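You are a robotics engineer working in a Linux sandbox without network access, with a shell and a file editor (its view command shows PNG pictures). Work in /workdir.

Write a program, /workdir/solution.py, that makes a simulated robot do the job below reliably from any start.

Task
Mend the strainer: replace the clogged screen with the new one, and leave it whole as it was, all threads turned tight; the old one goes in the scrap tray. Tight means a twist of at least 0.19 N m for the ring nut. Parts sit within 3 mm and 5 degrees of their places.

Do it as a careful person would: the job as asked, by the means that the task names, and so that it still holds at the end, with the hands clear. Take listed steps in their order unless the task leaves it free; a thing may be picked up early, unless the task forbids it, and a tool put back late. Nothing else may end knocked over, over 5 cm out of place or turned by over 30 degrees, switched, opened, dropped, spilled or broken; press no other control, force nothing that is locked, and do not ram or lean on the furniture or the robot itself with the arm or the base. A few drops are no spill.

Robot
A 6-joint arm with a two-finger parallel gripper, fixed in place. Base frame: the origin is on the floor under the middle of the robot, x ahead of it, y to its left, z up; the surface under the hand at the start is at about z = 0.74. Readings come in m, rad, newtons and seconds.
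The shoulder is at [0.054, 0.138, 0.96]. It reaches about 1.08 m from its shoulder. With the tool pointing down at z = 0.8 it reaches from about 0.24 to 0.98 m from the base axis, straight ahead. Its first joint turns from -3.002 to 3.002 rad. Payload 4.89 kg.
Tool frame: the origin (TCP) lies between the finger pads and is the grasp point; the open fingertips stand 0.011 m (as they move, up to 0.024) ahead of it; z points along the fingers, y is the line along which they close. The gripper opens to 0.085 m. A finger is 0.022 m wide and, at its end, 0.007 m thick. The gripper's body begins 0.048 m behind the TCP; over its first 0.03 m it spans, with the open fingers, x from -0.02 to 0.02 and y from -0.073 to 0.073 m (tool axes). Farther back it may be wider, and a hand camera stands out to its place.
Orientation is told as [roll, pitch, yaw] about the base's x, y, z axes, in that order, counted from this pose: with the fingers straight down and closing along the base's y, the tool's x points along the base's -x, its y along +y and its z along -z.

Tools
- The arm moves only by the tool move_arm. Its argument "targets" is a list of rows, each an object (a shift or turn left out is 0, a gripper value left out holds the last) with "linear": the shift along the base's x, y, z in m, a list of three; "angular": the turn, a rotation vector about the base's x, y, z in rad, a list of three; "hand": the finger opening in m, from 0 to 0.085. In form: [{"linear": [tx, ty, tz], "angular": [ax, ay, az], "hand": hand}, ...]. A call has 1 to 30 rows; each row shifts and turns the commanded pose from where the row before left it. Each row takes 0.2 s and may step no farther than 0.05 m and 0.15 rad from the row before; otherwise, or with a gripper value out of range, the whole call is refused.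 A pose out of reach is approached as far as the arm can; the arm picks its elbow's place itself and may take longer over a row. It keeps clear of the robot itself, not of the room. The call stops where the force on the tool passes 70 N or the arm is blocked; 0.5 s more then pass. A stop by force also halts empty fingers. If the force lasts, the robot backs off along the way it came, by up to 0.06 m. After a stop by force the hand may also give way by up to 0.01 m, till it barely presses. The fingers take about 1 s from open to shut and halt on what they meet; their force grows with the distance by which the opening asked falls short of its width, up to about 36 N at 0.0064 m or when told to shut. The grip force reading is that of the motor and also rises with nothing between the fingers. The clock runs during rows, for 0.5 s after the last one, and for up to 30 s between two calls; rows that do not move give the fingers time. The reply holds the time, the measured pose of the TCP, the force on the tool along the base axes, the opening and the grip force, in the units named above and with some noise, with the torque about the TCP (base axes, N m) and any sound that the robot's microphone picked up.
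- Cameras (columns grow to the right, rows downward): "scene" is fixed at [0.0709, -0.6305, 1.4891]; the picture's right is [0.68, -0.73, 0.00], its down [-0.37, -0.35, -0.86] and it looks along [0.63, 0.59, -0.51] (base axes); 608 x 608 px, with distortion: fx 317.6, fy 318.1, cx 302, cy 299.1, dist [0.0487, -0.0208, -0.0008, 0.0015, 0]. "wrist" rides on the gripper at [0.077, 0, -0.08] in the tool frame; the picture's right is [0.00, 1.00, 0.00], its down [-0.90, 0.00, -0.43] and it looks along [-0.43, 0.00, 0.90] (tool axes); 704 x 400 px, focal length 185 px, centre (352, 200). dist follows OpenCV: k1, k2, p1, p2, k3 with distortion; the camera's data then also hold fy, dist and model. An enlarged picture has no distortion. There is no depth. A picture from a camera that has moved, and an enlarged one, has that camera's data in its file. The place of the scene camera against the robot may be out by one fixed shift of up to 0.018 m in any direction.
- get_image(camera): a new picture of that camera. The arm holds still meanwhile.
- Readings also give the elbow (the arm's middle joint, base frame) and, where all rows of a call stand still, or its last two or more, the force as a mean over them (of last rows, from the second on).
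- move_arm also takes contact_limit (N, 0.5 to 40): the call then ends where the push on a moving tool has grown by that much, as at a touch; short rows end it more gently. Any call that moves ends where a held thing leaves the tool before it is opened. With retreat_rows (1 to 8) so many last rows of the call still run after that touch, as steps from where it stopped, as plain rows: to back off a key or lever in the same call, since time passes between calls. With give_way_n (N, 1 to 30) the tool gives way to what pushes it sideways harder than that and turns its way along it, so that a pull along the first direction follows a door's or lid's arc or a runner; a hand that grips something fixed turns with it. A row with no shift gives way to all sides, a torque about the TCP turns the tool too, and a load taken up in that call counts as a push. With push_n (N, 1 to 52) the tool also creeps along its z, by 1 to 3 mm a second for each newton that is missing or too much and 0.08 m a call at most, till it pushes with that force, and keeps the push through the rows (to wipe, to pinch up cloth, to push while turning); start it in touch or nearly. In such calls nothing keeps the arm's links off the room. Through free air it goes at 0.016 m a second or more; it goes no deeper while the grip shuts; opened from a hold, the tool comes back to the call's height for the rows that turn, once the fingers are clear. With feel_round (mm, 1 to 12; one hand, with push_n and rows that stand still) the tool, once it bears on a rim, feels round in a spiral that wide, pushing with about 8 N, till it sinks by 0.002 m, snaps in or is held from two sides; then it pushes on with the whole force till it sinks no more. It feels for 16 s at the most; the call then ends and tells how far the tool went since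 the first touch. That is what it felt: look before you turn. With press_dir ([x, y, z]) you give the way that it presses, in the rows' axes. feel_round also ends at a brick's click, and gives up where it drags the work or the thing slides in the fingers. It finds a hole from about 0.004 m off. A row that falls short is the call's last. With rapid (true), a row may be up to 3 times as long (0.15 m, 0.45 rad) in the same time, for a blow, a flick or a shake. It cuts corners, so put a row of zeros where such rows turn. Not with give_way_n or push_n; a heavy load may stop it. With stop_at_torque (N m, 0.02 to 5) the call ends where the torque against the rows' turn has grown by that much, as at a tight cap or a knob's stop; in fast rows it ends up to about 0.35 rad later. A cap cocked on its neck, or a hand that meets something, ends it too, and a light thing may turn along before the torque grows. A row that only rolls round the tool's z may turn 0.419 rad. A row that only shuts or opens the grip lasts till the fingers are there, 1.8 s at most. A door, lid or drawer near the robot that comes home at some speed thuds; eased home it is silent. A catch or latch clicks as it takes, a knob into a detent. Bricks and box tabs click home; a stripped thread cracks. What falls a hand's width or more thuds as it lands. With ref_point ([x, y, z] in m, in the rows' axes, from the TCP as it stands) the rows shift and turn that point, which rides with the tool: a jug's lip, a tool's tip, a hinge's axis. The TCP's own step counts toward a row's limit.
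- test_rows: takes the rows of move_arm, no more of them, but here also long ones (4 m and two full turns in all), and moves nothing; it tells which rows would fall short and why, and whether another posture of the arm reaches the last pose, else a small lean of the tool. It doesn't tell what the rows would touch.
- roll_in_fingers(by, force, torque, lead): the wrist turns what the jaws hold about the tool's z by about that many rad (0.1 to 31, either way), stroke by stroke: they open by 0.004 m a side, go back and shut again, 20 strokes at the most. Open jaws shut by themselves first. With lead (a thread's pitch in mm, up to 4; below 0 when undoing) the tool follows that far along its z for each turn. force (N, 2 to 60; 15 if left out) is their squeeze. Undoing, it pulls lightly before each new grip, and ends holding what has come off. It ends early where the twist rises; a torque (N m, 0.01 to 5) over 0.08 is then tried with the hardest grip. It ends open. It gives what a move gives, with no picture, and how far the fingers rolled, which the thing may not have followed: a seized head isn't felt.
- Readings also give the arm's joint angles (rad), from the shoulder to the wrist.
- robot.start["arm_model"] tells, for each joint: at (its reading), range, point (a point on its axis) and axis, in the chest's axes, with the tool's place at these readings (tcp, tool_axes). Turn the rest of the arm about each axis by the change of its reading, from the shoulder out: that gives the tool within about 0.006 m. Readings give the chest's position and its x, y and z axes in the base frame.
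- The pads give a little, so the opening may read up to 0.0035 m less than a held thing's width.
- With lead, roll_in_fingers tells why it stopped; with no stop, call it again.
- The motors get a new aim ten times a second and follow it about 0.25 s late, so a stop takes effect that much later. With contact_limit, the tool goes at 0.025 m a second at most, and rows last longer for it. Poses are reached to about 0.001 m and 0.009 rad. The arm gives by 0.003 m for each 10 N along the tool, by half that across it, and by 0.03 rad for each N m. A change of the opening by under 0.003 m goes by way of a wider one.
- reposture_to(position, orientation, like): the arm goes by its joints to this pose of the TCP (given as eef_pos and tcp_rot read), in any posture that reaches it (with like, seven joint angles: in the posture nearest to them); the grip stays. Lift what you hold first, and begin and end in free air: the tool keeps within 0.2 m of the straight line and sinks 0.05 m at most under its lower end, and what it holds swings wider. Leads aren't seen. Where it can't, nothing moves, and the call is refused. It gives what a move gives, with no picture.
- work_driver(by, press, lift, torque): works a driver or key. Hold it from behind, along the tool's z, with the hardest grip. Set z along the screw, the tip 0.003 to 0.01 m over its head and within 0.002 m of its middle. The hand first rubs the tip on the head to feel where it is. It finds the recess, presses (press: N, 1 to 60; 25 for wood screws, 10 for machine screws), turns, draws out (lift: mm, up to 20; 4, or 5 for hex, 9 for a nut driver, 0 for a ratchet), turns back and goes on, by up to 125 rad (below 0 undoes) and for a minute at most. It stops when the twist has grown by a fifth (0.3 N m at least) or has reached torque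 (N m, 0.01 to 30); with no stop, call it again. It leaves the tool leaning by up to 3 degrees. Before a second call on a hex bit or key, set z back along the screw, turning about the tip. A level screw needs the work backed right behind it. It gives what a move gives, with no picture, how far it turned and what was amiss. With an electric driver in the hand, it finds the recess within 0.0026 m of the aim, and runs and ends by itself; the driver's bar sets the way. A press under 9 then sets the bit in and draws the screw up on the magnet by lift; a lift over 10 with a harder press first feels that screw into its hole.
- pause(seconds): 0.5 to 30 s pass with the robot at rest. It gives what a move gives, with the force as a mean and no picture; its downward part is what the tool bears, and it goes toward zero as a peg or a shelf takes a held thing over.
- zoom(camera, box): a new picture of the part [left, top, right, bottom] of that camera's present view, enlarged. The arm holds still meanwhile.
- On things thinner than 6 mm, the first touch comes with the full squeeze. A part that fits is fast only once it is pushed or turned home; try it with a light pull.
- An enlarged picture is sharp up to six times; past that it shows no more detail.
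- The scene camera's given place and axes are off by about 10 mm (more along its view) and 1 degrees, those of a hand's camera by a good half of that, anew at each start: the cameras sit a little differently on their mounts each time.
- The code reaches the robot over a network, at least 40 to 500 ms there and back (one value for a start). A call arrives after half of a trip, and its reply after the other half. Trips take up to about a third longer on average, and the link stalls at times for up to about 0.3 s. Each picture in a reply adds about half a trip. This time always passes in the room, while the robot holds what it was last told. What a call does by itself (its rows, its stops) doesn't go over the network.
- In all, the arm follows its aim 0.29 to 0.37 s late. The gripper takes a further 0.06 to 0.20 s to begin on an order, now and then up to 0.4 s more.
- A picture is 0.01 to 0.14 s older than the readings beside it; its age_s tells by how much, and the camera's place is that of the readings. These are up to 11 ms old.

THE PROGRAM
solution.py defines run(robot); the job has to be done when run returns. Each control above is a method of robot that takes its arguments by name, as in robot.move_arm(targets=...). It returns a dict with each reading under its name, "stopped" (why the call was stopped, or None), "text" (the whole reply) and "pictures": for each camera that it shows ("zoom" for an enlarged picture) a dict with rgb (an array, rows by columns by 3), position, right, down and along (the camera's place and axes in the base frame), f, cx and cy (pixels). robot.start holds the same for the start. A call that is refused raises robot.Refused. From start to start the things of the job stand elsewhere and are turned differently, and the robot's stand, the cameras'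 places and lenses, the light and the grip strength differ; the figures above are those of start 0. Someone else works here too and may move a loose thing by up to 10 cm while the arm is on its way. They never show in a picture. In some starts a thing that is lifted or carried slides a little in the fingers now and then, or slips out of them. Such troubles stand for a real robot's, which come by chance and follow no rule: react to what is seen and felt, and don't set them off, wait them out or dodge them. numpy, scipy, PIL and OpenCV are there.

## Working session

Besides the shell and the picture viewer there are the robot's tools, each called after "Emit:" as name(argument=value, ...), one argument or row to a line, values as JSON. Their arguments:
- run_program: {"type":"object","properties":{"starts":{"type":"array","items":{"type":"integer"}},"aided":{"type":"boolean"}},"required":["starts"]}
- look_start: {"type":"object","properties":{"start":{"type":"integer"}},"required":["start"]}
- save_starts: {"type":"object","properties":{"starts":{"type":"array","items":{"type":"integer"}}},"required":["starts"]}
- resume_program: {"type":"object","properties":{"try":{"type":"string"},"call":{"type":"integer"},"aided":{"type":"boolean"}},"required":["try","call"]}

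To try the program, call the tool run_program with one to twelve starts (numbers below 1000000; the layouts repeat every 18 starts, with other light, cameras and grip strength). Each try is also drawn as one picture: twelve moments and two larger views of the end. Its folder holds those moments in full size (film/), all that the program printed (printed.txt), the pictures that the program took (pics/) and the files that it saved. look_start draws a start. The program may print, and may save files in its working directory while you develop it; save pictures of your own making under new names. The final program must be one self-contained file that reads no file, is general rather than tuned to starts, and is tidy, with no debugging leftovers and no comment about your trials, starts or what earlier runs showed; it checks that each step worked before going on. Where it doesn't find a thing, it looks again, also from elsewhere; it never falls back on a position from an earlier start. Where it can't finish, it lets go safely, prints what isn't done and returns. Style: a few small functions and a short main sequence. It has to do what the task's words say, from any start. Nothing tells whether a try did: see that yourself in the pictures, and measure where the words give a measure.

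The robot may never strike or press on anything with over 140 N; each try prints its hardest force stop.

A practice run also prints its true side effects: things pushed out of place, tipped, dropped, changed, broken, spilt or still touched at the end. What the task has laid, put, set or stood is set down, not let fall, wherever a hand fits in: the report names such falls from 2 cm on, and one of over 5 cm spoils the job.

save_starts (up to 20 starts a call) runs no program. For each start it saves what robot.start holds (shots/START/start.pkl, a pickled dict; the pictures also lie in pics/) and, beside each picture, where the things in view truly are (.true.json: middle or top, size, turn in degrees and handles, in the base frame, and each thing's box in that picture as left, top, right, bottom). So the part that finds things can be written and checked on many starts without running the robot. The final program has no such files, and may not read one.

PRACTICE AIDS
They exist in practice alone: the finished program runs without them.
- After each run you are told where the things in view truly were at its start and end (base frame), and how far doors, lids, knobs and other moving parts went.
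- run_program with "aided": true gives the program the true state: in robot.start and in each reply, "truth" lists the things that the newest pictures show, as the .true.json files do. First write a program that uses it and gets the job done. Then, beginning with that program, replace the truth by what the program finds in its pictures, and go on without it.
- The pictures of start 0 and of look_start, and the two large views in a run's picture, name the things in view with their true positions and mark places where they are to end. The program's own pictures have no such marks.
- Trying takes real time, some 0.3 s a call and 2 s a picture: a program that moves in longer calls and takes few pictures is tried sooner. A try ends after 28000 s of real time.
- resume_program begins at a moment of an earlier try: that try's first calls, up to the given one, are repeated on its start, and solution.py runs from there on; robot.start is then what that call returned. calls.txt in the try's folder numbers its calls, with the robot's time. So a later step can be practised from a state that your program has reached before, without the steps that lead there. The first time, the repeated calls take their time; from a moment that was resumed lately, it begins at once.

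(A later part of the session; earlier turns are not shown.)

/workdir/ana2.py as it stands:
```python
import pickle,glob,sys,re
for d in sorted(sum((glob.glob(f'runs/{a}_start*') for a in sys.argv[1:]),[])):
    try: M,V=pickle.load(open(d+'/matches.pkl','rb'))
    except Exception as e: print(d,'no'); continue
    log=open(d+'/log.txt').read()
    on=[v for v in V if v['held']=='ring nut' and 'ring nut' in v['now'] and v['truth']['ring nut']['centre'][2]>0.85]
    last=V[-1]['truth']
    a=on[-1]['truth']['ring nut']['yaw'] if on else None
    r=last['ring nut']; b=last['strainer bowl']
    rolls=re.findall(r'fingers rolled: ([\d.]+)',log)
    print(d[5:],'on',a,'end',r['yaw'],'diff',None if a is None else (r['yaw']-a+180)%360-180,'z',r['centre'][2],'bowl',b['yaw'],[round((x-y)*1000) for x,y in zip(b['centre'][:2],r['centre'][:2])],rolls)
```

```bash
cd /workdir; python3 ana2.py 055 053 048 | cut -c1-150 | grep -v "z 0.82\|z 0.75"; grep -v "match\|stages" runs/055_start82/log.txt | cut -c1-200 | tail -22
```

```text
048_start111 on -47.0 end -48.0 diff -1.0 z 0.811 bowl -45.0 [1, 1] ['17.855', '1.065', '0.192']
048_start59 on -46.0 end -47.0 diff -1.0 z 0.811 bowl -45.0 [0, 0] ['17.855', '1.152', '0.192']
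048_start60 on -45.0 end -47.0 diff -2.0 z 0.811 bowl -46.0 [0, 0] ['17.855', '2.199', '0.105']
048_start61 on -44.0 end -45.0 diff -1.0 z 0.811 bowl -45.0 [0, 0] ['17.855', '1.082', '0.0']
048_start62 on -45.0 end -46.0 diff -1.0 z 0.811 bowl -45.0 [0, 0] ['17.855', '1.134', '0.087']
048_start63 on -54.0 end -54.0 diff 0.0 z 0.811 bowl -45.0 [0, 0] ['17.855', '0.681', '0.0']
048_start65 on -45.0 end -46.0 diff -1.0 z 0.811 bowl -45.0 [0, 0] ['17.855', '1.379', '0.0']
053_start78 on 70.0 end 73.0 diff 3.0 z 0.811 bowl -45.0 [0, 0] ['17.855', '1.065', '0.0']
053_start79 on -67.0 end -67.0 diff 0.0 z 0.811 bowl -43.0 [0, 0] ['17.855', '0.681', '0.209']
055_start74 on 77.0 end 76.0 diff -1.0 z 0.811 bowl -45.0 [0, 0] ['0.995', '17.855', '0.646', '0.0']
055_start77 on 87.0 end 89.0 diff 2.0 z 0.811 bowl -45.0 [0, 0] ['0.995', '17.855', '0.646', '0.087']
055_start80 on 73.0 end 73.0 diff 0.0 z 0.811 bowl -45.0 [0, 0] ['0.995', '0.995', '17.855', '1.292', '0.105']
055_start81 on 67.0 end 68.0 diff 1.0 z 0.811 bowl -45.0 [0, 0] ['0.995', '0.995', '17.855', '0.663', '0.0']
055_start82 on 86.0 end 84.0 diff -2.0 z 0.811 bowl -46.0 [0, 0] ['0.995', '17.855', '1.257', '0.0']
055_start84 on 19.0 end 8.0 diff -11.0 z 0.811 bowl -91.0 [0, 0] ['0.995', '17.855', '1.606', '0.122']
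   inhand ring nut [-0.3  0.3  0.3] 1
405 move_arm 921.0 [0.5569, 0.5568, 0.835] [-0.005, -0.002, 1.03] [0.6, -0.7, 0.3] 0.0569 stopped in row 5: the force on the tool changed by as much as was aske []
406 move_arm 923.2 [0.5569, 0.5568, 0.835] [-0.005, -0.002, 1.03] [0.3, 1.3, -0.2] 0.0848  []
408 roll_in_fingers 995.3 [0.5574, 0.5575, 0.8335] [0.005, -0.005, -1.108] [-0.6, 0.5, 0.8] 0.0705  ['fingers rolled: 17.855', 'strokes: 7']
409 move_arm 997.2 [0.5574, 0.5575, 0.8335] [0.005, -0.007, -1.108] [0.1, -0.3, 0.0] 0.085  []
410 move_arm 999.2 [0.5574, 0.5575, 0.8335] [0.005, -0.007, -1.108] [0.5, -0.2, -0.2] 0.0725  []
422 move_arm 1023.6 [0.5568, 0.5571, 0.8595] [0.005, 0.0, -0.534] [0.1, -0.6, -0.8] 0.0366  []
423 move_arm 1025.6 [0.5568, 0.5571, 0.8594] [0.005, 0.0, -0.534] [-0.1, -0.1, 0.9] 0.0611  []
425 move_arm 1029.7 [0.5566, 0.558, 0.9397] [0.005, 0.0, -0.534] [0.1, -0.1, -0.1] 0.0733  []
436 move_arm 1052.9 [0.5565, 0.5567, 0.8596] [-0.004, 0.0, 1.033] [-0.4, -0.2, -0.1] 0.0364  []
437 move_arm 1055.1 [0.5565, 0.5567, 0.8595] [-0.004, 0.0, 1.033] [-0.1, 0.0, 0.7] 0.0612  []
439 move_arm 1059.3 [0.5565, 0.5572, 0.9402] [-0.004, 0.0, 1.033] [1.0, 0.1, -0.5] 0.0856  []
452 move_arm 1085.2 [0.5574, 0.5574, 0.8312] [0.003, 0.0, 1.033] [-0.1, -0.8, 2.3] 0.0569  []
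453 move_arm 1087.2 [0.5572, 0.5572, 0.8304] [0.003, -0.002, 1.033] [0.3, 0.5, 0.4] 0.0852  []
455 roll_in_fingers 1105.2 [0.5566, 0.5573, 0.8325] [0.001, 0.0, -0.374] [0.0, -0.3, -0.5] 0.0704 the twist at the wrist rose to the torque asked for ['fingers rolled: 1.257', 'strokes: 3']
456 move_arm 1107.2 [0.5566, 0.5573, 0.8325] [0.001, 0.0, -0.374] [0.2, -0.1, 0.5] 0.085  []
458 roll_in_fingers 1122.2 [0.5574, 0.557, 0.8324] [0.002, 0.0, -0.377] [0.6, -0.3, 0.4] 0.0696 the twist at the wrist rose to the torque asked for ['fingers rolled: 0.0', 'strokes: 2']
459 move_arm 1124.1 [0.5574, 0.557, 0.8324] [0.002, 0.0, -0.377] [0.5, 1.3, 0.1] 0.0852  []
> 459 confirm ring nut
471 move_arm 1144.7 [0.5588, 0.5578, 0.9394] [0.002, -0.004, 1.038] [1.4, 0.0, 0.0] 0.0852  []
484 move_arm 1170.6 [0.5569, 0.5563, 0.8319] [0.0, -0.002, 1.203] [-2.2, -0.4, 1.5] 0.0552  []
485 move_arm 1184.3 [0.5571, 0.5565, 0.8319] [0.002, 0.003, 1.4] [0.1, 0.2, 0.5] 0.0851  []
```

```bash
cd /workdir; cmp main.py solution.py && python3 -m pyflakes solution.py 2>&1 | head; grep -n "truth\|open(\|pickle\|print" solution.py; awk 'length>115{print FILENAME": "FNR": "length}' solution.py; sed -n '/def unscrew/,/def approach/p;/def take(/,/def scrap/p;/def let_go/,$p' solution.py
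```

```text
python3.13: No module named pyflakes
596:                print(f"While letting go: {mishap}")
606:                print(f"{name}: {mishap}")
625:    print("Not done: " + "; ".join(name for name, _ in steps) if steps else "The strainer is mended.")
    def unscrew(self):
        """Undo the ring nut and keep hold of it; the lift that follows shows whether it is free."""
        if self.undone:     # dropped back on its thread, the nut jams unless it is first run in a little
            self.arm.roll(1, torque=TWIST)
        self.undone = True
        for _ in range(3):
            if "come off" in self.arm.roll(-12):
                break
            self.arm.lower(at(self.axis, LOWEST))
        self.arm.grip(RING)

    def grip_fitted(self, part, turn=0.0):
        """Close the fingers on a part that sits in the strainer."""
        arm, height = self.arm, max(part.seat + part.grip, LOWEST)
        arm.fingers(part.width + 0.035)
        arm.travel(at(self.axis, BENCH + 0.17), self.yaw + turn, self.lean)
        if arm.lower(at(self.axis, height)) and arm.position[2] > height + 0.01:
            raise Mishap(f"something is in the way of the {part.name}")
        arm.line_up(at(self.axis, part.seat - part.height / 2))
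        arm.grip(part)

    def take_out(self, part):
        self.room = self.seek_room()
        self.fitted.discard(part.name)
        self.grip_fitted(part)
        self.fitted.add(part.name)
        if part is RING:
            self.unscrew()

    def approach(self, part, centre):
    def take(self, part):
        """Lift the part off the bench or out of the strainer."""
        if part.name in self.fitted or not self.pick_up(part):
            self.take_out(part)
        if self.arm.go(at(self.arm.position, CARRY), step=0.005, contact_limit=10):
            self.release()
            raise Mishap(f"the {part.name} does not lift freely")
        self.fitted.discard(part.name)

    def touch_down(self, part, middle, slack, force=4):
        """Lower the held part till it bears, at most `slack` before its middle is due at the point."""
        height = middle[2] + part.grip
        touched = self.arm.lower(at(middle, height - 0.012), force)
        if not touched or self.arm.position[2] > height + slack:
            raise Mishap(f"the {part.name} did not come to rest where it should")

    def release(self):
        self.arm.fingers(self.arm.now["gripper_width"] + 0.025)
        self.arm.rise()

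    def set_down(self, part, spot, slack=SLIDE):
        middle = spot + part.height / 2 * UP
        self.arm.travel(at(spot, CARRY), self.yaw, self.lean)
        if self.arm.go(middle + (part.grip + SLIDE) * UP, step=0.005, contact_limit=4):
            raise Mishap(f"something is in the way of the {part.name}")
        self.touch_down(part, middle, slack)
        self.places[part.name] = middle
        self.release()

    def remove(self, part):
        self.lean = 0.0
        self.take(part)
        self.set_down(part, at(self.room, BENCH))

    def scrap(self):
    def let_go(self):
        """Stand whatever is in the hand on the bench, open the fingers and draw back."""
        arm = self.arm
        for room in (lambda: self.room, self.seek_room):
            try:
                if arm.held and arm.has(arm.held):
                    self.set_down(arm.held, at(room(), BENCH))
            except (Mishap, arm.robot.Refused) as mishap:
                print(f"While letting go: {mishap}")
        arm.fingers(arm.now["gripper_width"] + 0.025)
        arm.go(at(arm.position, max(arm.position[2], TRAVEL)), step=0.005, contact_limit=15)

    def attempt(self, name, step):
        for self.turn in GRIP_TURNS:
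            try:
                step()
                return True
            except (Mishap, self.arm.robot.Refused) as mishap:
                print(f"{name}: {mishap}")
                self.let_go()
        return False


def run(robot):
    job = Job(robot)
    steps = [("find the strainer and the new screen", job.survey),
             ("feel for the strainer's axis", job.feel_axis),
             ("take the ring nut off", lambda: job.remove(RING)),
             ("take the bowl off", lambda: job.remove(BOWL)),
             ("put the clogged screen in the scrap tray", job.scrap),
             ("fit the new screen", job.fit_screen),
             ("fit the bowl", job.fit_bowl),
             ("screw the ring nut on", job.start_ring),
             ("tighten the ring nut", job.tighten),
             ("draw the hand back", job.draw_back)]
    while steps and job.attempt(*steps[0]):
        steps.pop(0)
    print("Not done: " + "; ".join(name for name, _ in steps) if steps else "The strainer is mended.")
```

Emit:
run_program(
  starts=[720,1441,8102,11703,45004,90005,135006,270007,405008,540009,675010,810011],
)

```text
start 720: the program ran to its end; ended at 985 s after 461 calls; force stops 0; side effects: none; picture: runs/056_start720/film.png
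truly, at the start (base frame, m): new screen middle [0.456, 0.656, 0.776], turned 133.0 degrees; strainer bowl middle [0.663, 0.522, 0.844], turned -45.0 degrees; ring nut middle [0.663, 0.522, 0.811], turned -45.0 degrees; clogged screen middle [0.663, 0.522, 0.832], turned -45.0 degrees; scrap tray top [0.868, 0.246, 0.744], turned -45.0 degrees
truly, at the end (base frame, m): new screen middle [0.663, 0.521, 0.832], turned 133.0 degrees; strainer bowl middle [0.663, 0.522, 0.844], turned -46.0 degrees; ring nut middle [0.663, 0.522, 0.811], turned -44.0 degrees; clogged screen middle [0.867, 0.243, 0.78], turned -45.0 degrees; scrap tray top [0.868, 0.246, 0.744], turned -45.0 degrees; scrap tray middle [0.868, 0.246, 0.755], turned -45.0 degrees
The strainer is mended.

start 1441: the program ran to its end; ended at 1084 s after 433 calls; force stops 0; side effects: none; picture: runs/056_start1441/film.png
truly, at the start (base frame, m): new screen middle [0.523, 0.464, 0.776], turned -163.0 degrees; strainer bowl middle [0.663, 0.522, 0.844], turned -45.0 degrees; ring nut middle [0.663, 0.522, 0.811], turned -45.0 degrees; clogged screen middle [0.663, 0.522, 0.832], turned -45.0 degrees; scrap tray top [0.868, 0.246, 0.744], turned -45.0 degrees
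truly, at the end (base frame, m): new screen middle [0.663, 0.522, 0.832], turned -163.0 degrees; strainer bowl middle [0.663, 0.522, 0.844], turned -45.0 degrees; ring nut middle [0.663, 0.522, 0.811], turned -47.0 degrees; clogged screen middle [0.868, 0.241, 0.78], turned -44.0 degrees; scrap tray top [0.868, 0.246, 0.744], turned -45.0 degrees; scrap tray middle [0.868, 0.246, 0.755], turned -45.0 degrees
The strainer is mended.

start 8102: the program ran to its end; ended at 1051 s after 411 calls; force stops 0; side effects: none; picture: runs/056_start8102/film.png
truly, at the start (base frame, m): new screen middle [0.306, 0.692, 0.776], turned 136.0 degrees; strainer bowl middle [0.628, 0.628, 0.844], turned -45.0 degrees; ring nut middle [0.628, 0.628, 0.811], turned -45.0 degrees; clogged screen middle [0.628, 0.628, 0.832], turned -45.0 degrees; scrap tray top [0.833, 0.352, 0.744], turned -45.0 degrees
truly, at the end (base frame, m): new screen middle [0.628, 0.628, 0.832], turned 137.0 degrees; strainer bowl middle [0.628, 0.628, 0.844], turned -45.0 degrees; ring nut middle [0.628, 0.628, 0.811], turned -46.0 degrees; clogged screen middle [0.833, 0.349, 0.78], turned -45.0 degrees; scrap tray top [0.833, 0.352, 0.744], turned -45.0 degrees; scrap tray middle [0.833, 0.352, 0.755], turned -45.0 degrees
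The strainer is mended.

start 11703: the program ran to its end; ended at 970 s after 423 calls; force stops 0; side effects: none; picture: runs/056_start11703/film.png
truly, at the start (base frame, m): new screen middle [0.327, 0.75, 0.776], turned 33.0 degrees; strainer bowl middle [0.593, 0.663, 0.844], turned -45.0 degrees; ring nut middle [0.593, 0.663, 0.811], turned -45.0 degrees; clogged screen middle [0.593, 0.663, 0.832], turned -45.0 degrees; scrap tray top [0.798, 0.387, 0.744], turned -45.0 degrees
truly, at the end (base frame, m): new screen middle [0.593, 0.664, 0.832], turned 33.0 degrees; strainer bowl middle [0.592, 0.663, 0.844], turned -45.0 degrees; ring nut middle [0.593, 0.663, 0.811], turned -46.0 degrees; clogged screen middle [0.796, 0.384, 0.78], turned -44.0 degrees; scrap tray top [0.798, 0.387, 0.744], turned -45.0 degrees; scrap tray middle [0.798, 0.387, 0.755], turned -45.0 degrees
The strainer is mended.

start 45004: the program ran to its end; ended at 1061 s after 426 calls; force stops 0; side effects: none; picture: runs/056_start45004/film.png
truly, at the start (base frame, m): new screen middle [0.399, 0.459, 0.776], turned -89.0 degrees; strainer bowl middle [0.451, 0.593, 0.844], turned -45.0 degrees; ring nut middle [0.451, 0.593, 0.811], turned -45.0 degrees; clogged screen middle [0.451, 0.593, 0.832], turned -45.0 degrees; scrap tray top [0.656, 0.317, 0.744], turned -45.0 degrees
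truly, at the end (base frame, m): new screen middle [0.451, 0.593, 0.832], turned -88.0 degrees; strainer bowl middle [0.451, 0.592, 0.844], turned -45.0 degrees; ring nut middle [0.451, 0.593, 0.811], turned -46.0 degrees; clogged screen middle [0.654, 0.312, 0.78], turned -42.0 degrees; scrap tray top [0.656, 0.317, 0.744], turned -45.0 degrees; scrap tray middle [0.656, 0.317, 0.755], turned -45.0 degrees
The strainer is mended.

start 90005: the program ran to its end; ended at 991 s after 424 calls; force stops 0; side effects: none; picture: runs/056_start90005/film.png
truly, at the start (base frame, m): new screen middle [0.525, 0.646, 0.776], turned -80.0 degrees; strainer bowl middle [0.628, 0.628, 0.844], turned -45.0 degrees; ring nut middle [0.628, 0.628, 0.811], turned -45.0 degrees; clogged screen middle [0.628, 0.628, 0.832], turned -45.0 degrees; scrap tray top [0.833, 0.352, 0.744], turned -45.0 degrees
truly, at the end (base frame, m): new screen middle [0.628, 0.628, 0.832], turned -81.0 degrees; strainer bowl middle [0.628, 0.628, 0.844], turned -46.0 degrees; ring nut middle [0.628, 0.628, 0.811], turned -45.0 degrees; clogged screen middle [0.831, 0.35, 0.78], turned -43.0 degrees; scrap tray top [0.833, 0.352, 0.744], turned -45.0 degrees; scrap tray middle [0.833, 0.352, 0.755], turned -45.0 degrees
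The strainer is mended.

start 135006: the program ran to its end; ended at 959 s after 428 calls; force stops 0; side effects: none; picture: runs/056_start135006/film.png
truly, at the start (base frame, m): new screen middle [0.555, 0.683, 0.776], turned 163.0 degrees; strainer bowl middle [0.522, 0.593, 0.844], turned -45.0 degrees; ring nut middle [0.522, 0.593, 0.811], turned -45.0 degrees; clogged screen middle [0.522, 0.593, 0.832], turned -45.0 degrees; scrap tray top [0.727, 0.317, 0.744], turned -45.0 degrees
truly, at the end (base frame, m): new screen middle [0.522, 0.593, 0.832], turned 163.0 degrees; strainer bowl middle [0.521, 0.593, 0.844], turned -45.0 degrees; ring nut middle [0.522, 0.593, 0.811], turned -43.0 degrees; clogged screen middle [0.726, 0.315, 0.78], turned -42.0 degrees; scrap tray top [0.727, 0.317, 0.744], turned -45.0 degrees; scrap tray middle [0.727, 0.317, 0.755], turned -45.0 degrees
The strainer is mended.

start 270007: the program ran to its end; ended at 997 s after 425 calls; force stops 0; side effects: none; picture: runs/056_start270007/film.png
truly, at the start (base frame, m): new screen middle [0.328, 0.677, 0.776], turned 161.0 degrees; strainer bowl middle [0.557, 0.557, 0.844], turned -45.0 degrees; ring nut middle [0.557, 0.557, 0.811], turned -45.0 degrees; clogged screen middle [0.557, 0.557, 0.832], turned -45.0 degrees; scrap tray top [0.762, 0.281, 0.744], turned -45.0 degrees; scrap tray middle [0.762, 0.281, 0.755], turned -45.0 degrees
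truly, at the end (base frame, m): new screen middle [0.557, 0.558, 0.832], turned 162.0 degrees; strainer bowl middle [0.557, 0.557, 0.844], turned -45.0 degrees; ring nut middle [0.557, 0.557, 0.811], turned -44.0 degrees; clogged screen middle [0.763, 0.278, 0.78], turned -45.0 degrees; scrap tray top [0.762, 0.281, 0.744], turned -45.0 degrees; scrap tray middle [0.762, 0.281, 0.755], turned -45.0 degrees
The strainer is mended.

start 405008: the program ran to its end; ended at 962 s after 423 calls; force stops 0; side effects: none; picture: runs/056_start405008/film.png
truly, at the start (base frame, m): new screen middle [0.577, 0.386, 0.776], turned -136.0 degrees; strainer bowl middle [0.699, 0.557, 0.844], turned -45.0 degrees; ring nut middle [0.699, 0.557, 0.811], turned -45.0 degrees; clogged screen middle [0.699, 0.557, 0.832], turned -45.0 degrees; scrap tray top [0.904, 0.282, 0.744], turned -45.0 degrees
truly, at the end (base frame, m): new screen middle [0.699, 0.557, 0.832], turned -135.0 degrees; strainer bowl middle [0.698, 0.557, 0.844], turned -45.0 degrees; ring nut middle [0.699, 0.557, 0.811], turned -45.0 degrees; clogged screen middle [0.901, 0.278, 0.78], turned -45.0 degrees; scrap tray top [0.904, 0.282, 0.744], turned -45.0 degrees; scrap tray middle [0.904, 0.282, 0.755], turned -45.0 degrees
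The strainer is mended.

start 540009: the program ran to its end; ended at 977 s after 456 calls; force stops 0; side effects: none; picture: runs/056_start540009/film.png
truly, at the start (base frame, m): new screen middle [0.503, 0.649, 0.776], turned -26.0 degrees; strainer bowl middle [0.557, 0.699, 0.844], turned -45.0 degrees; ring nut middle [0.557, 0.699, 0.811], turned -45.0 degrees; clogged screen middle [0.557, 0.699, 0.832], turned -45.0 degrees; scrap tray top [0.762, 0.423, 0.744], turned -45.0 degrees
truly, at the end (base frame, m): new screen middle [0.558, 0.699, 0.832], turned -25.0 degrees; strainer bowl middle [0.558, 0.698, 0.844], turned -46.0 degrees; ring nut middle [0.557, 0.699, 0.811], turned -104.0 degrees; clogged screen middle [0.761, 0.42, 0.78], turned -45.0 degrees; scrap tray top [0.762, 0.423, 0.744], turned -45.0 degrees; scrap tray middle [0.762, 0.423, 0.755], turned -45.0 degrees
The strainer is mended.

start 675010: the program ran to its end; ended at 1041 s after 434 calls; force stops 0; side effects: none; picture: runs/056_start675010/film.png
truly, at the start (base frame, m): new screen middle [0.396, 0.519, 0.776], turned 46.0 degrees; strainer bowl middle [0.557, 0.557, 0.844], turned -45.0 degrees; ring nut middle [0.557, 0.557, 0.811], turned -45.0 degrees; clogged screen middle [0.557, 0.557, 0.832], turned -45.0 degrees; scrap tray top [0.762, 0.281, 0.744], turned -45.0 degrees
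truly, at the end (base frame, m): new screen middle [0.558, 0.557, 0.832], turned 46.0 degrees; strainer bowl middle [0.557, 0.557, 0.844], turned -45.0 degrees; ring nut middle [0.557, 0.557, 0.811], turned -42.0 degrees; clogged screen middle [0.761, 0.278, 0.78], turned -45.0 degrees; scrap tray top [0.762, 0.281, 0.744], turned -45.0 degrees; scrap tray middle [0.762, 0.281, 0.755], turned -45.0 degrees; leaflet middle [0.59, 0.77, 0.873], turned -40.0 degrees
The strainer is mended.

start 810011: the program ran to its end; ended at 1102 s after 437 calls; force stops 0; side effects: none; picture: runs/056_start810011/film.png
truly, at the start (base frame, m): new screen middle [0.735, 0.668, 0.776], turned 178.0 degrees; strainer bowl middle [0.663, 0.593, 0.844], turned -45.0 degrees; ring nut middle [0.663, 0.593, 0.811], turned -45.0 degrees; clogged screen middle [0.663, 0.593, 0.832], turned -45.0 degrees; scrap tray top [0.868, 0.317, 0.744], turned -45.0 degrees
truly, at the end (base frame, m): new screen middle [0.663, 0.592, 0.832], turned 178.0 degrees; strainer bowl middle [0.663, 0.592, 0.844], turned -45.0 degrees; ring nut middle [0.663, 0.593, 0.811], turned -42.0 degrees; clogged screen middle [0.868, 0.314, 0.78], turned -44.0 degrees; scrap tray top [0.868, 0.317, 0.744], turned -45.0 degrees; scrap tray middle [0.868, 0.317, 0.755], turned -45.0 degrees
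The strainer is mended.
```

Emit:
run_program(
  starts=[18012,36013,54014,72015,180016,900017],
)

```text
start 18012: the program ran to its end; ended at 939 s after 422 calls; force stops 0; side effects: none; picture: runs/057_start18012/film.png
truly, at the start (base frame, m): new screen middle [0.955, 0.145, 0.776], turned -153.0 degrees; strainer bowl middle [0.888, 0.1, 0.844], turned -90.0 degrees; ring nut middle [0.888, 0.1, 0.811], turned -90.0 degrees; clogged screen middle [0.888, 0.1, 0.832], turned -90.0 degrees; scrap tray top [0.838, -0.24, 0.744], turned -90.0 degrees
truly, at the end (base frame, m): new screen middle [0.888, 0.101, 0.832], turned -153.0 degrees; strainer bowl middle [0.888, 0.1, 0.844], turned -91.0 degrees; ring nut middle [0.888, 0.1, 0.811], turned -92.0 degrees; clogged screen middle [0.837, -0.241, 0.78], turned -88.0 degrees; scrap tray top [0.838, -0.24, 0.744], turned -90.0 degrees; scrap tray middle [0.838, -0.24, 0.755], turned -90.0 degrees
The strainer is mended.

start 36013: the program ran to its end; ended at 936 s after 420 calls; force stops 0; side effects: none; picture: runs/057_start36013/film.png
truly, at the start (base frame, m): new screen middle [0.711, 0.459, 0.776], turned -19.0 degrees; strainer bowl middle [0.699, 0.557, 0.844], turned -45.0 degrees; ring nut middle [0.699, 0.557, 0.811], turned -45.0 degrees; clogged screen middle [0.699, 0.557, 0.832], turned -45.0 degrees; scrap tray top [0.904, 0.281, 0.744], turned -45.0 degrees; scrap tray middle [0.904, 0.281, 0.755], turned -45.0 degrees
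truly, at the end (base frame, m): new screen middle [0.699, 0.557, 0.832], turned -18.0 degrees; strainer bowl middle [0.699, 0.557, 0.844], turned -45.0 degrees; ring nut middle [0.699, 0.557, 0.811], turned -45.0 degrees; clogged screen middle [0.902, 0.279, 0.78], turned -42.0 degrees; scrap tray top [0.904, 0.281, 0.744], turned -45.0 degrees; leaflet middle [0.876, 0.636, 0.873], turned -46.0 degrees; scrap tray middle [0.904, 0.281, 0.755], turned -45.0 degrees
The strainer is mended.

start 54014: the program ran to its end; ended at 1016 s after 451 calls; force stops 0; side effects: none; picture: runs/057_start54014/film.png
truly, at the start (base frame, m): new screen middle [0.368, 0.447, 0.776], turned 2.0 degrees; strainer bowl middle [0.557, 0.486, 0.844], turned -45.0 degrees; ring nut middle [0.557, 0.486, 0.811], turned -45.0 degrees; clogged screen middle [0.557, 0.486, 0.832], turned -45.0 degrees; scrap tray top [0.762, 0.211, 0.744], turned -45.0 degrees
truly, at the end (base frame, m): new screen middle [0.558, 0.487, 0.832], turned 3.0 degrees; strainer bowl middle [0.557, 0.486, 0.844], turned -45.0 degrees; ring nut middle [0.557, 0.486, 0.811], turned -45.0 degrees; clogged screen middle [0.76, 0.206, 0.78], turned -45.0 degrees; scrap tray top [0.762, 0.211, 0.744], turned -45.0 degrees; scrap tray middle [0.762, 0.211, 0.755], turned -45.0 degrees
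The strainer is mended.

start 72015: the program ran to its end; ended at 1046 s after 432 calls; force stops 0; side effects: none; picture: runs/057_start72015/film.png
truly, at the start (base frame, m): new screen middle [0.587, 0.41, 0.776], turned -18.0 degrees; strainer bowl middle [0.699, 0.557, 0.844], turned -45.0 degrees; ring nut middle [0.699, 0.557, 0.811], turned -45.0 degrees; clogged screen middle [0.699, 0.557, 0.832], turned -45.0 degrees; scrap tray top [0.904, 0.282, 0.744], turned -45.0 degrees
truly, at the end (base frame, m): new screen middle [0.699, 0.558, 0.832], turned -18.0 degrees; strainer bowl middle [0.698, 0.557, 0.844], turned -45.0 degrees; ring nut middle [0.699, 0.557, 0.811], turned -45.0 degrees; clogged screen middle [0.903, 0.278, 0.78], turned -45.0 degrees; scrap tray top [0.904, 0.282, 0.744], turned -45.0 degrees; scrap tray middle [0.904, 0.282, 0.755], turned -45.0 degrees
The strainer is mended.

start 180016: the program ran to its end; ended at 1041 s after 426 calls; force stops 0; side effects: none; picture: runs/057_start180016/film.png
truly, at the start (base frame, m): new screen middle [0.324, 0.683, 0.776], turned -85.0 degrees; strainer bowl middle [0.557, 0.628, 0.844], turned -45.0 degrees; ring nut middle [0.557, 0.628, 0.811], turned -45.0 degrees; clogged screen middle [0.557, 0.628, 0.832], turned -45.0 degrees; scrap tray top [0.762, 0.352, 0.744], turned -45.0 degrees
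truly, at the end (base frame, m): new screen middle [0.557, 0.628, 0.832], turned -86.0 degrees; strainer bowl middle [0.557, 0.628, 0.844], turned -45.0 degrees; ring nut middle [0.557, 0.628, 0.811], turned -46.0 degrees; clogged screen middle [0.759, 0.347, 0.78], turned -41.0 degrees; scrap tray top [0.762, 0.352, 0.744], turned -45.0 degrees; scrap tray middle [0.762, 0.352, 0.755], turned -45.0 degrees
The strainer is mended.

start 900017: the program ran to its end; ended at 1015 s after 439 calls; force stops 0; side effects: none; picture: runs/057_start900017/film.png
truly, at the start (base frame, m): new screen middle [0.305, 0.323, 0.776], turned 69.0 degrees; strainer bowl middle [0.557, 0.487, 0.844], turned -45.0 degrees; ring nut middle [0.557, 0.487, 0.811], turned -45.0 degrees; clogged screen middle [0.557, 0.487, 0.832], turned -45.0 degrees; scrap tray top [0.762, 0.211, 0.744], turned -45.0 degrees
truly, at the end (base frame, m): new screen middle [0.557, 0.486, 0.832], turned 70.0 degrees; strainer bowl middle [0.557, 0.487, 0.844], turned -44.0 degrees; ring nut middle [0.557, 0.487, 0.811], turned -46.0 degrees; clogged screen middle [0.761, 0.209, 0.78], turned -44.0 degrees; scrap tray top [0.762, 0.211, 0.744], turned -45.0 degrees; scrap tray middle [0.762, 0.211, 0.755], turned -45.0 degrees
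The strainer is mended.
```

View /workdir/runs/056_start540009/film.png

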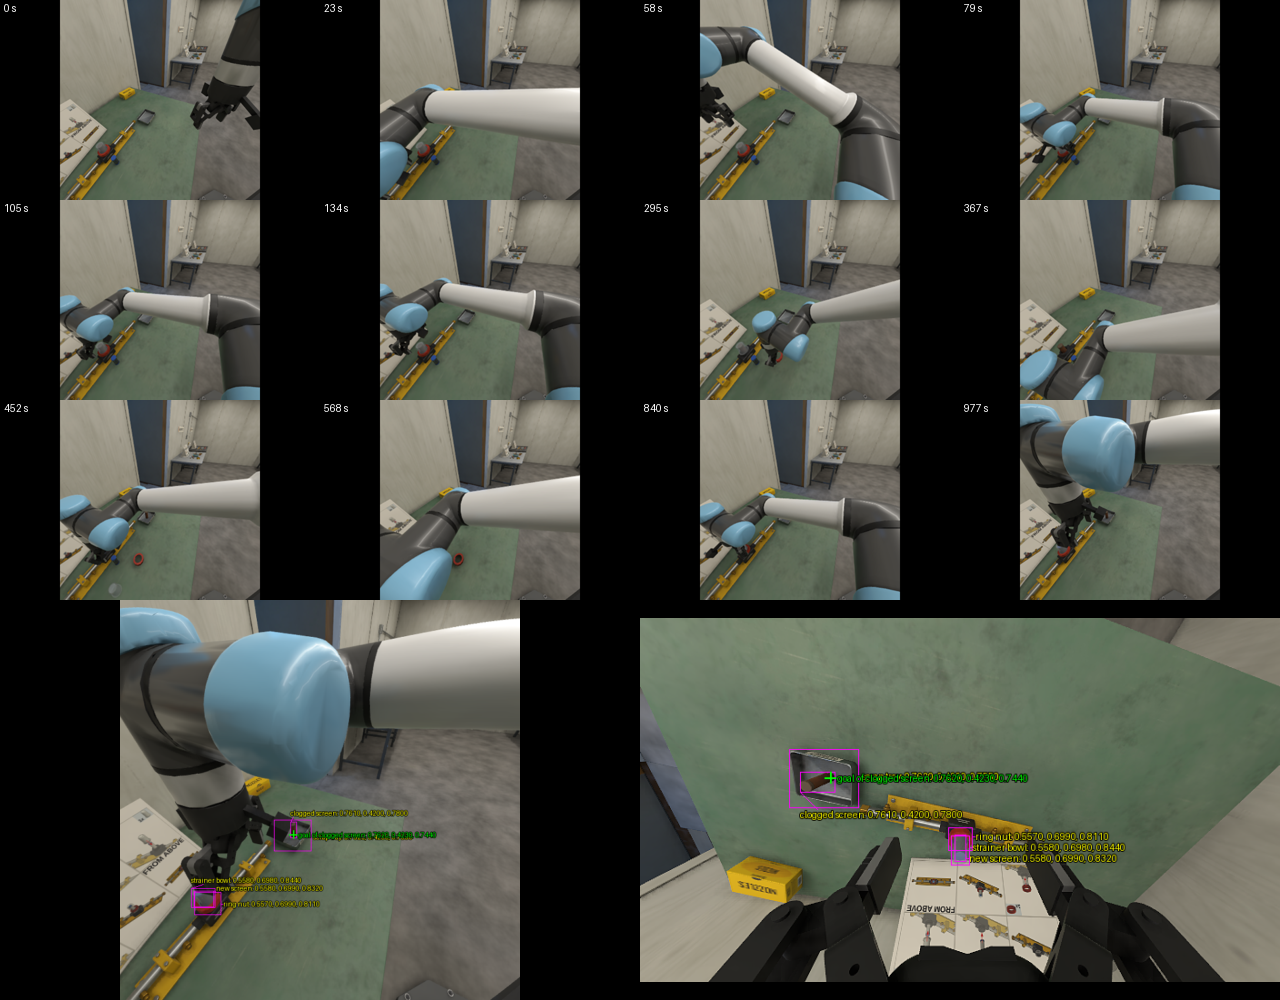

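```bash
cd /workdir; cmp main.py solution.py && cmp solution.py runs/056_start720/solution.py && echo same
```

```text
same
```

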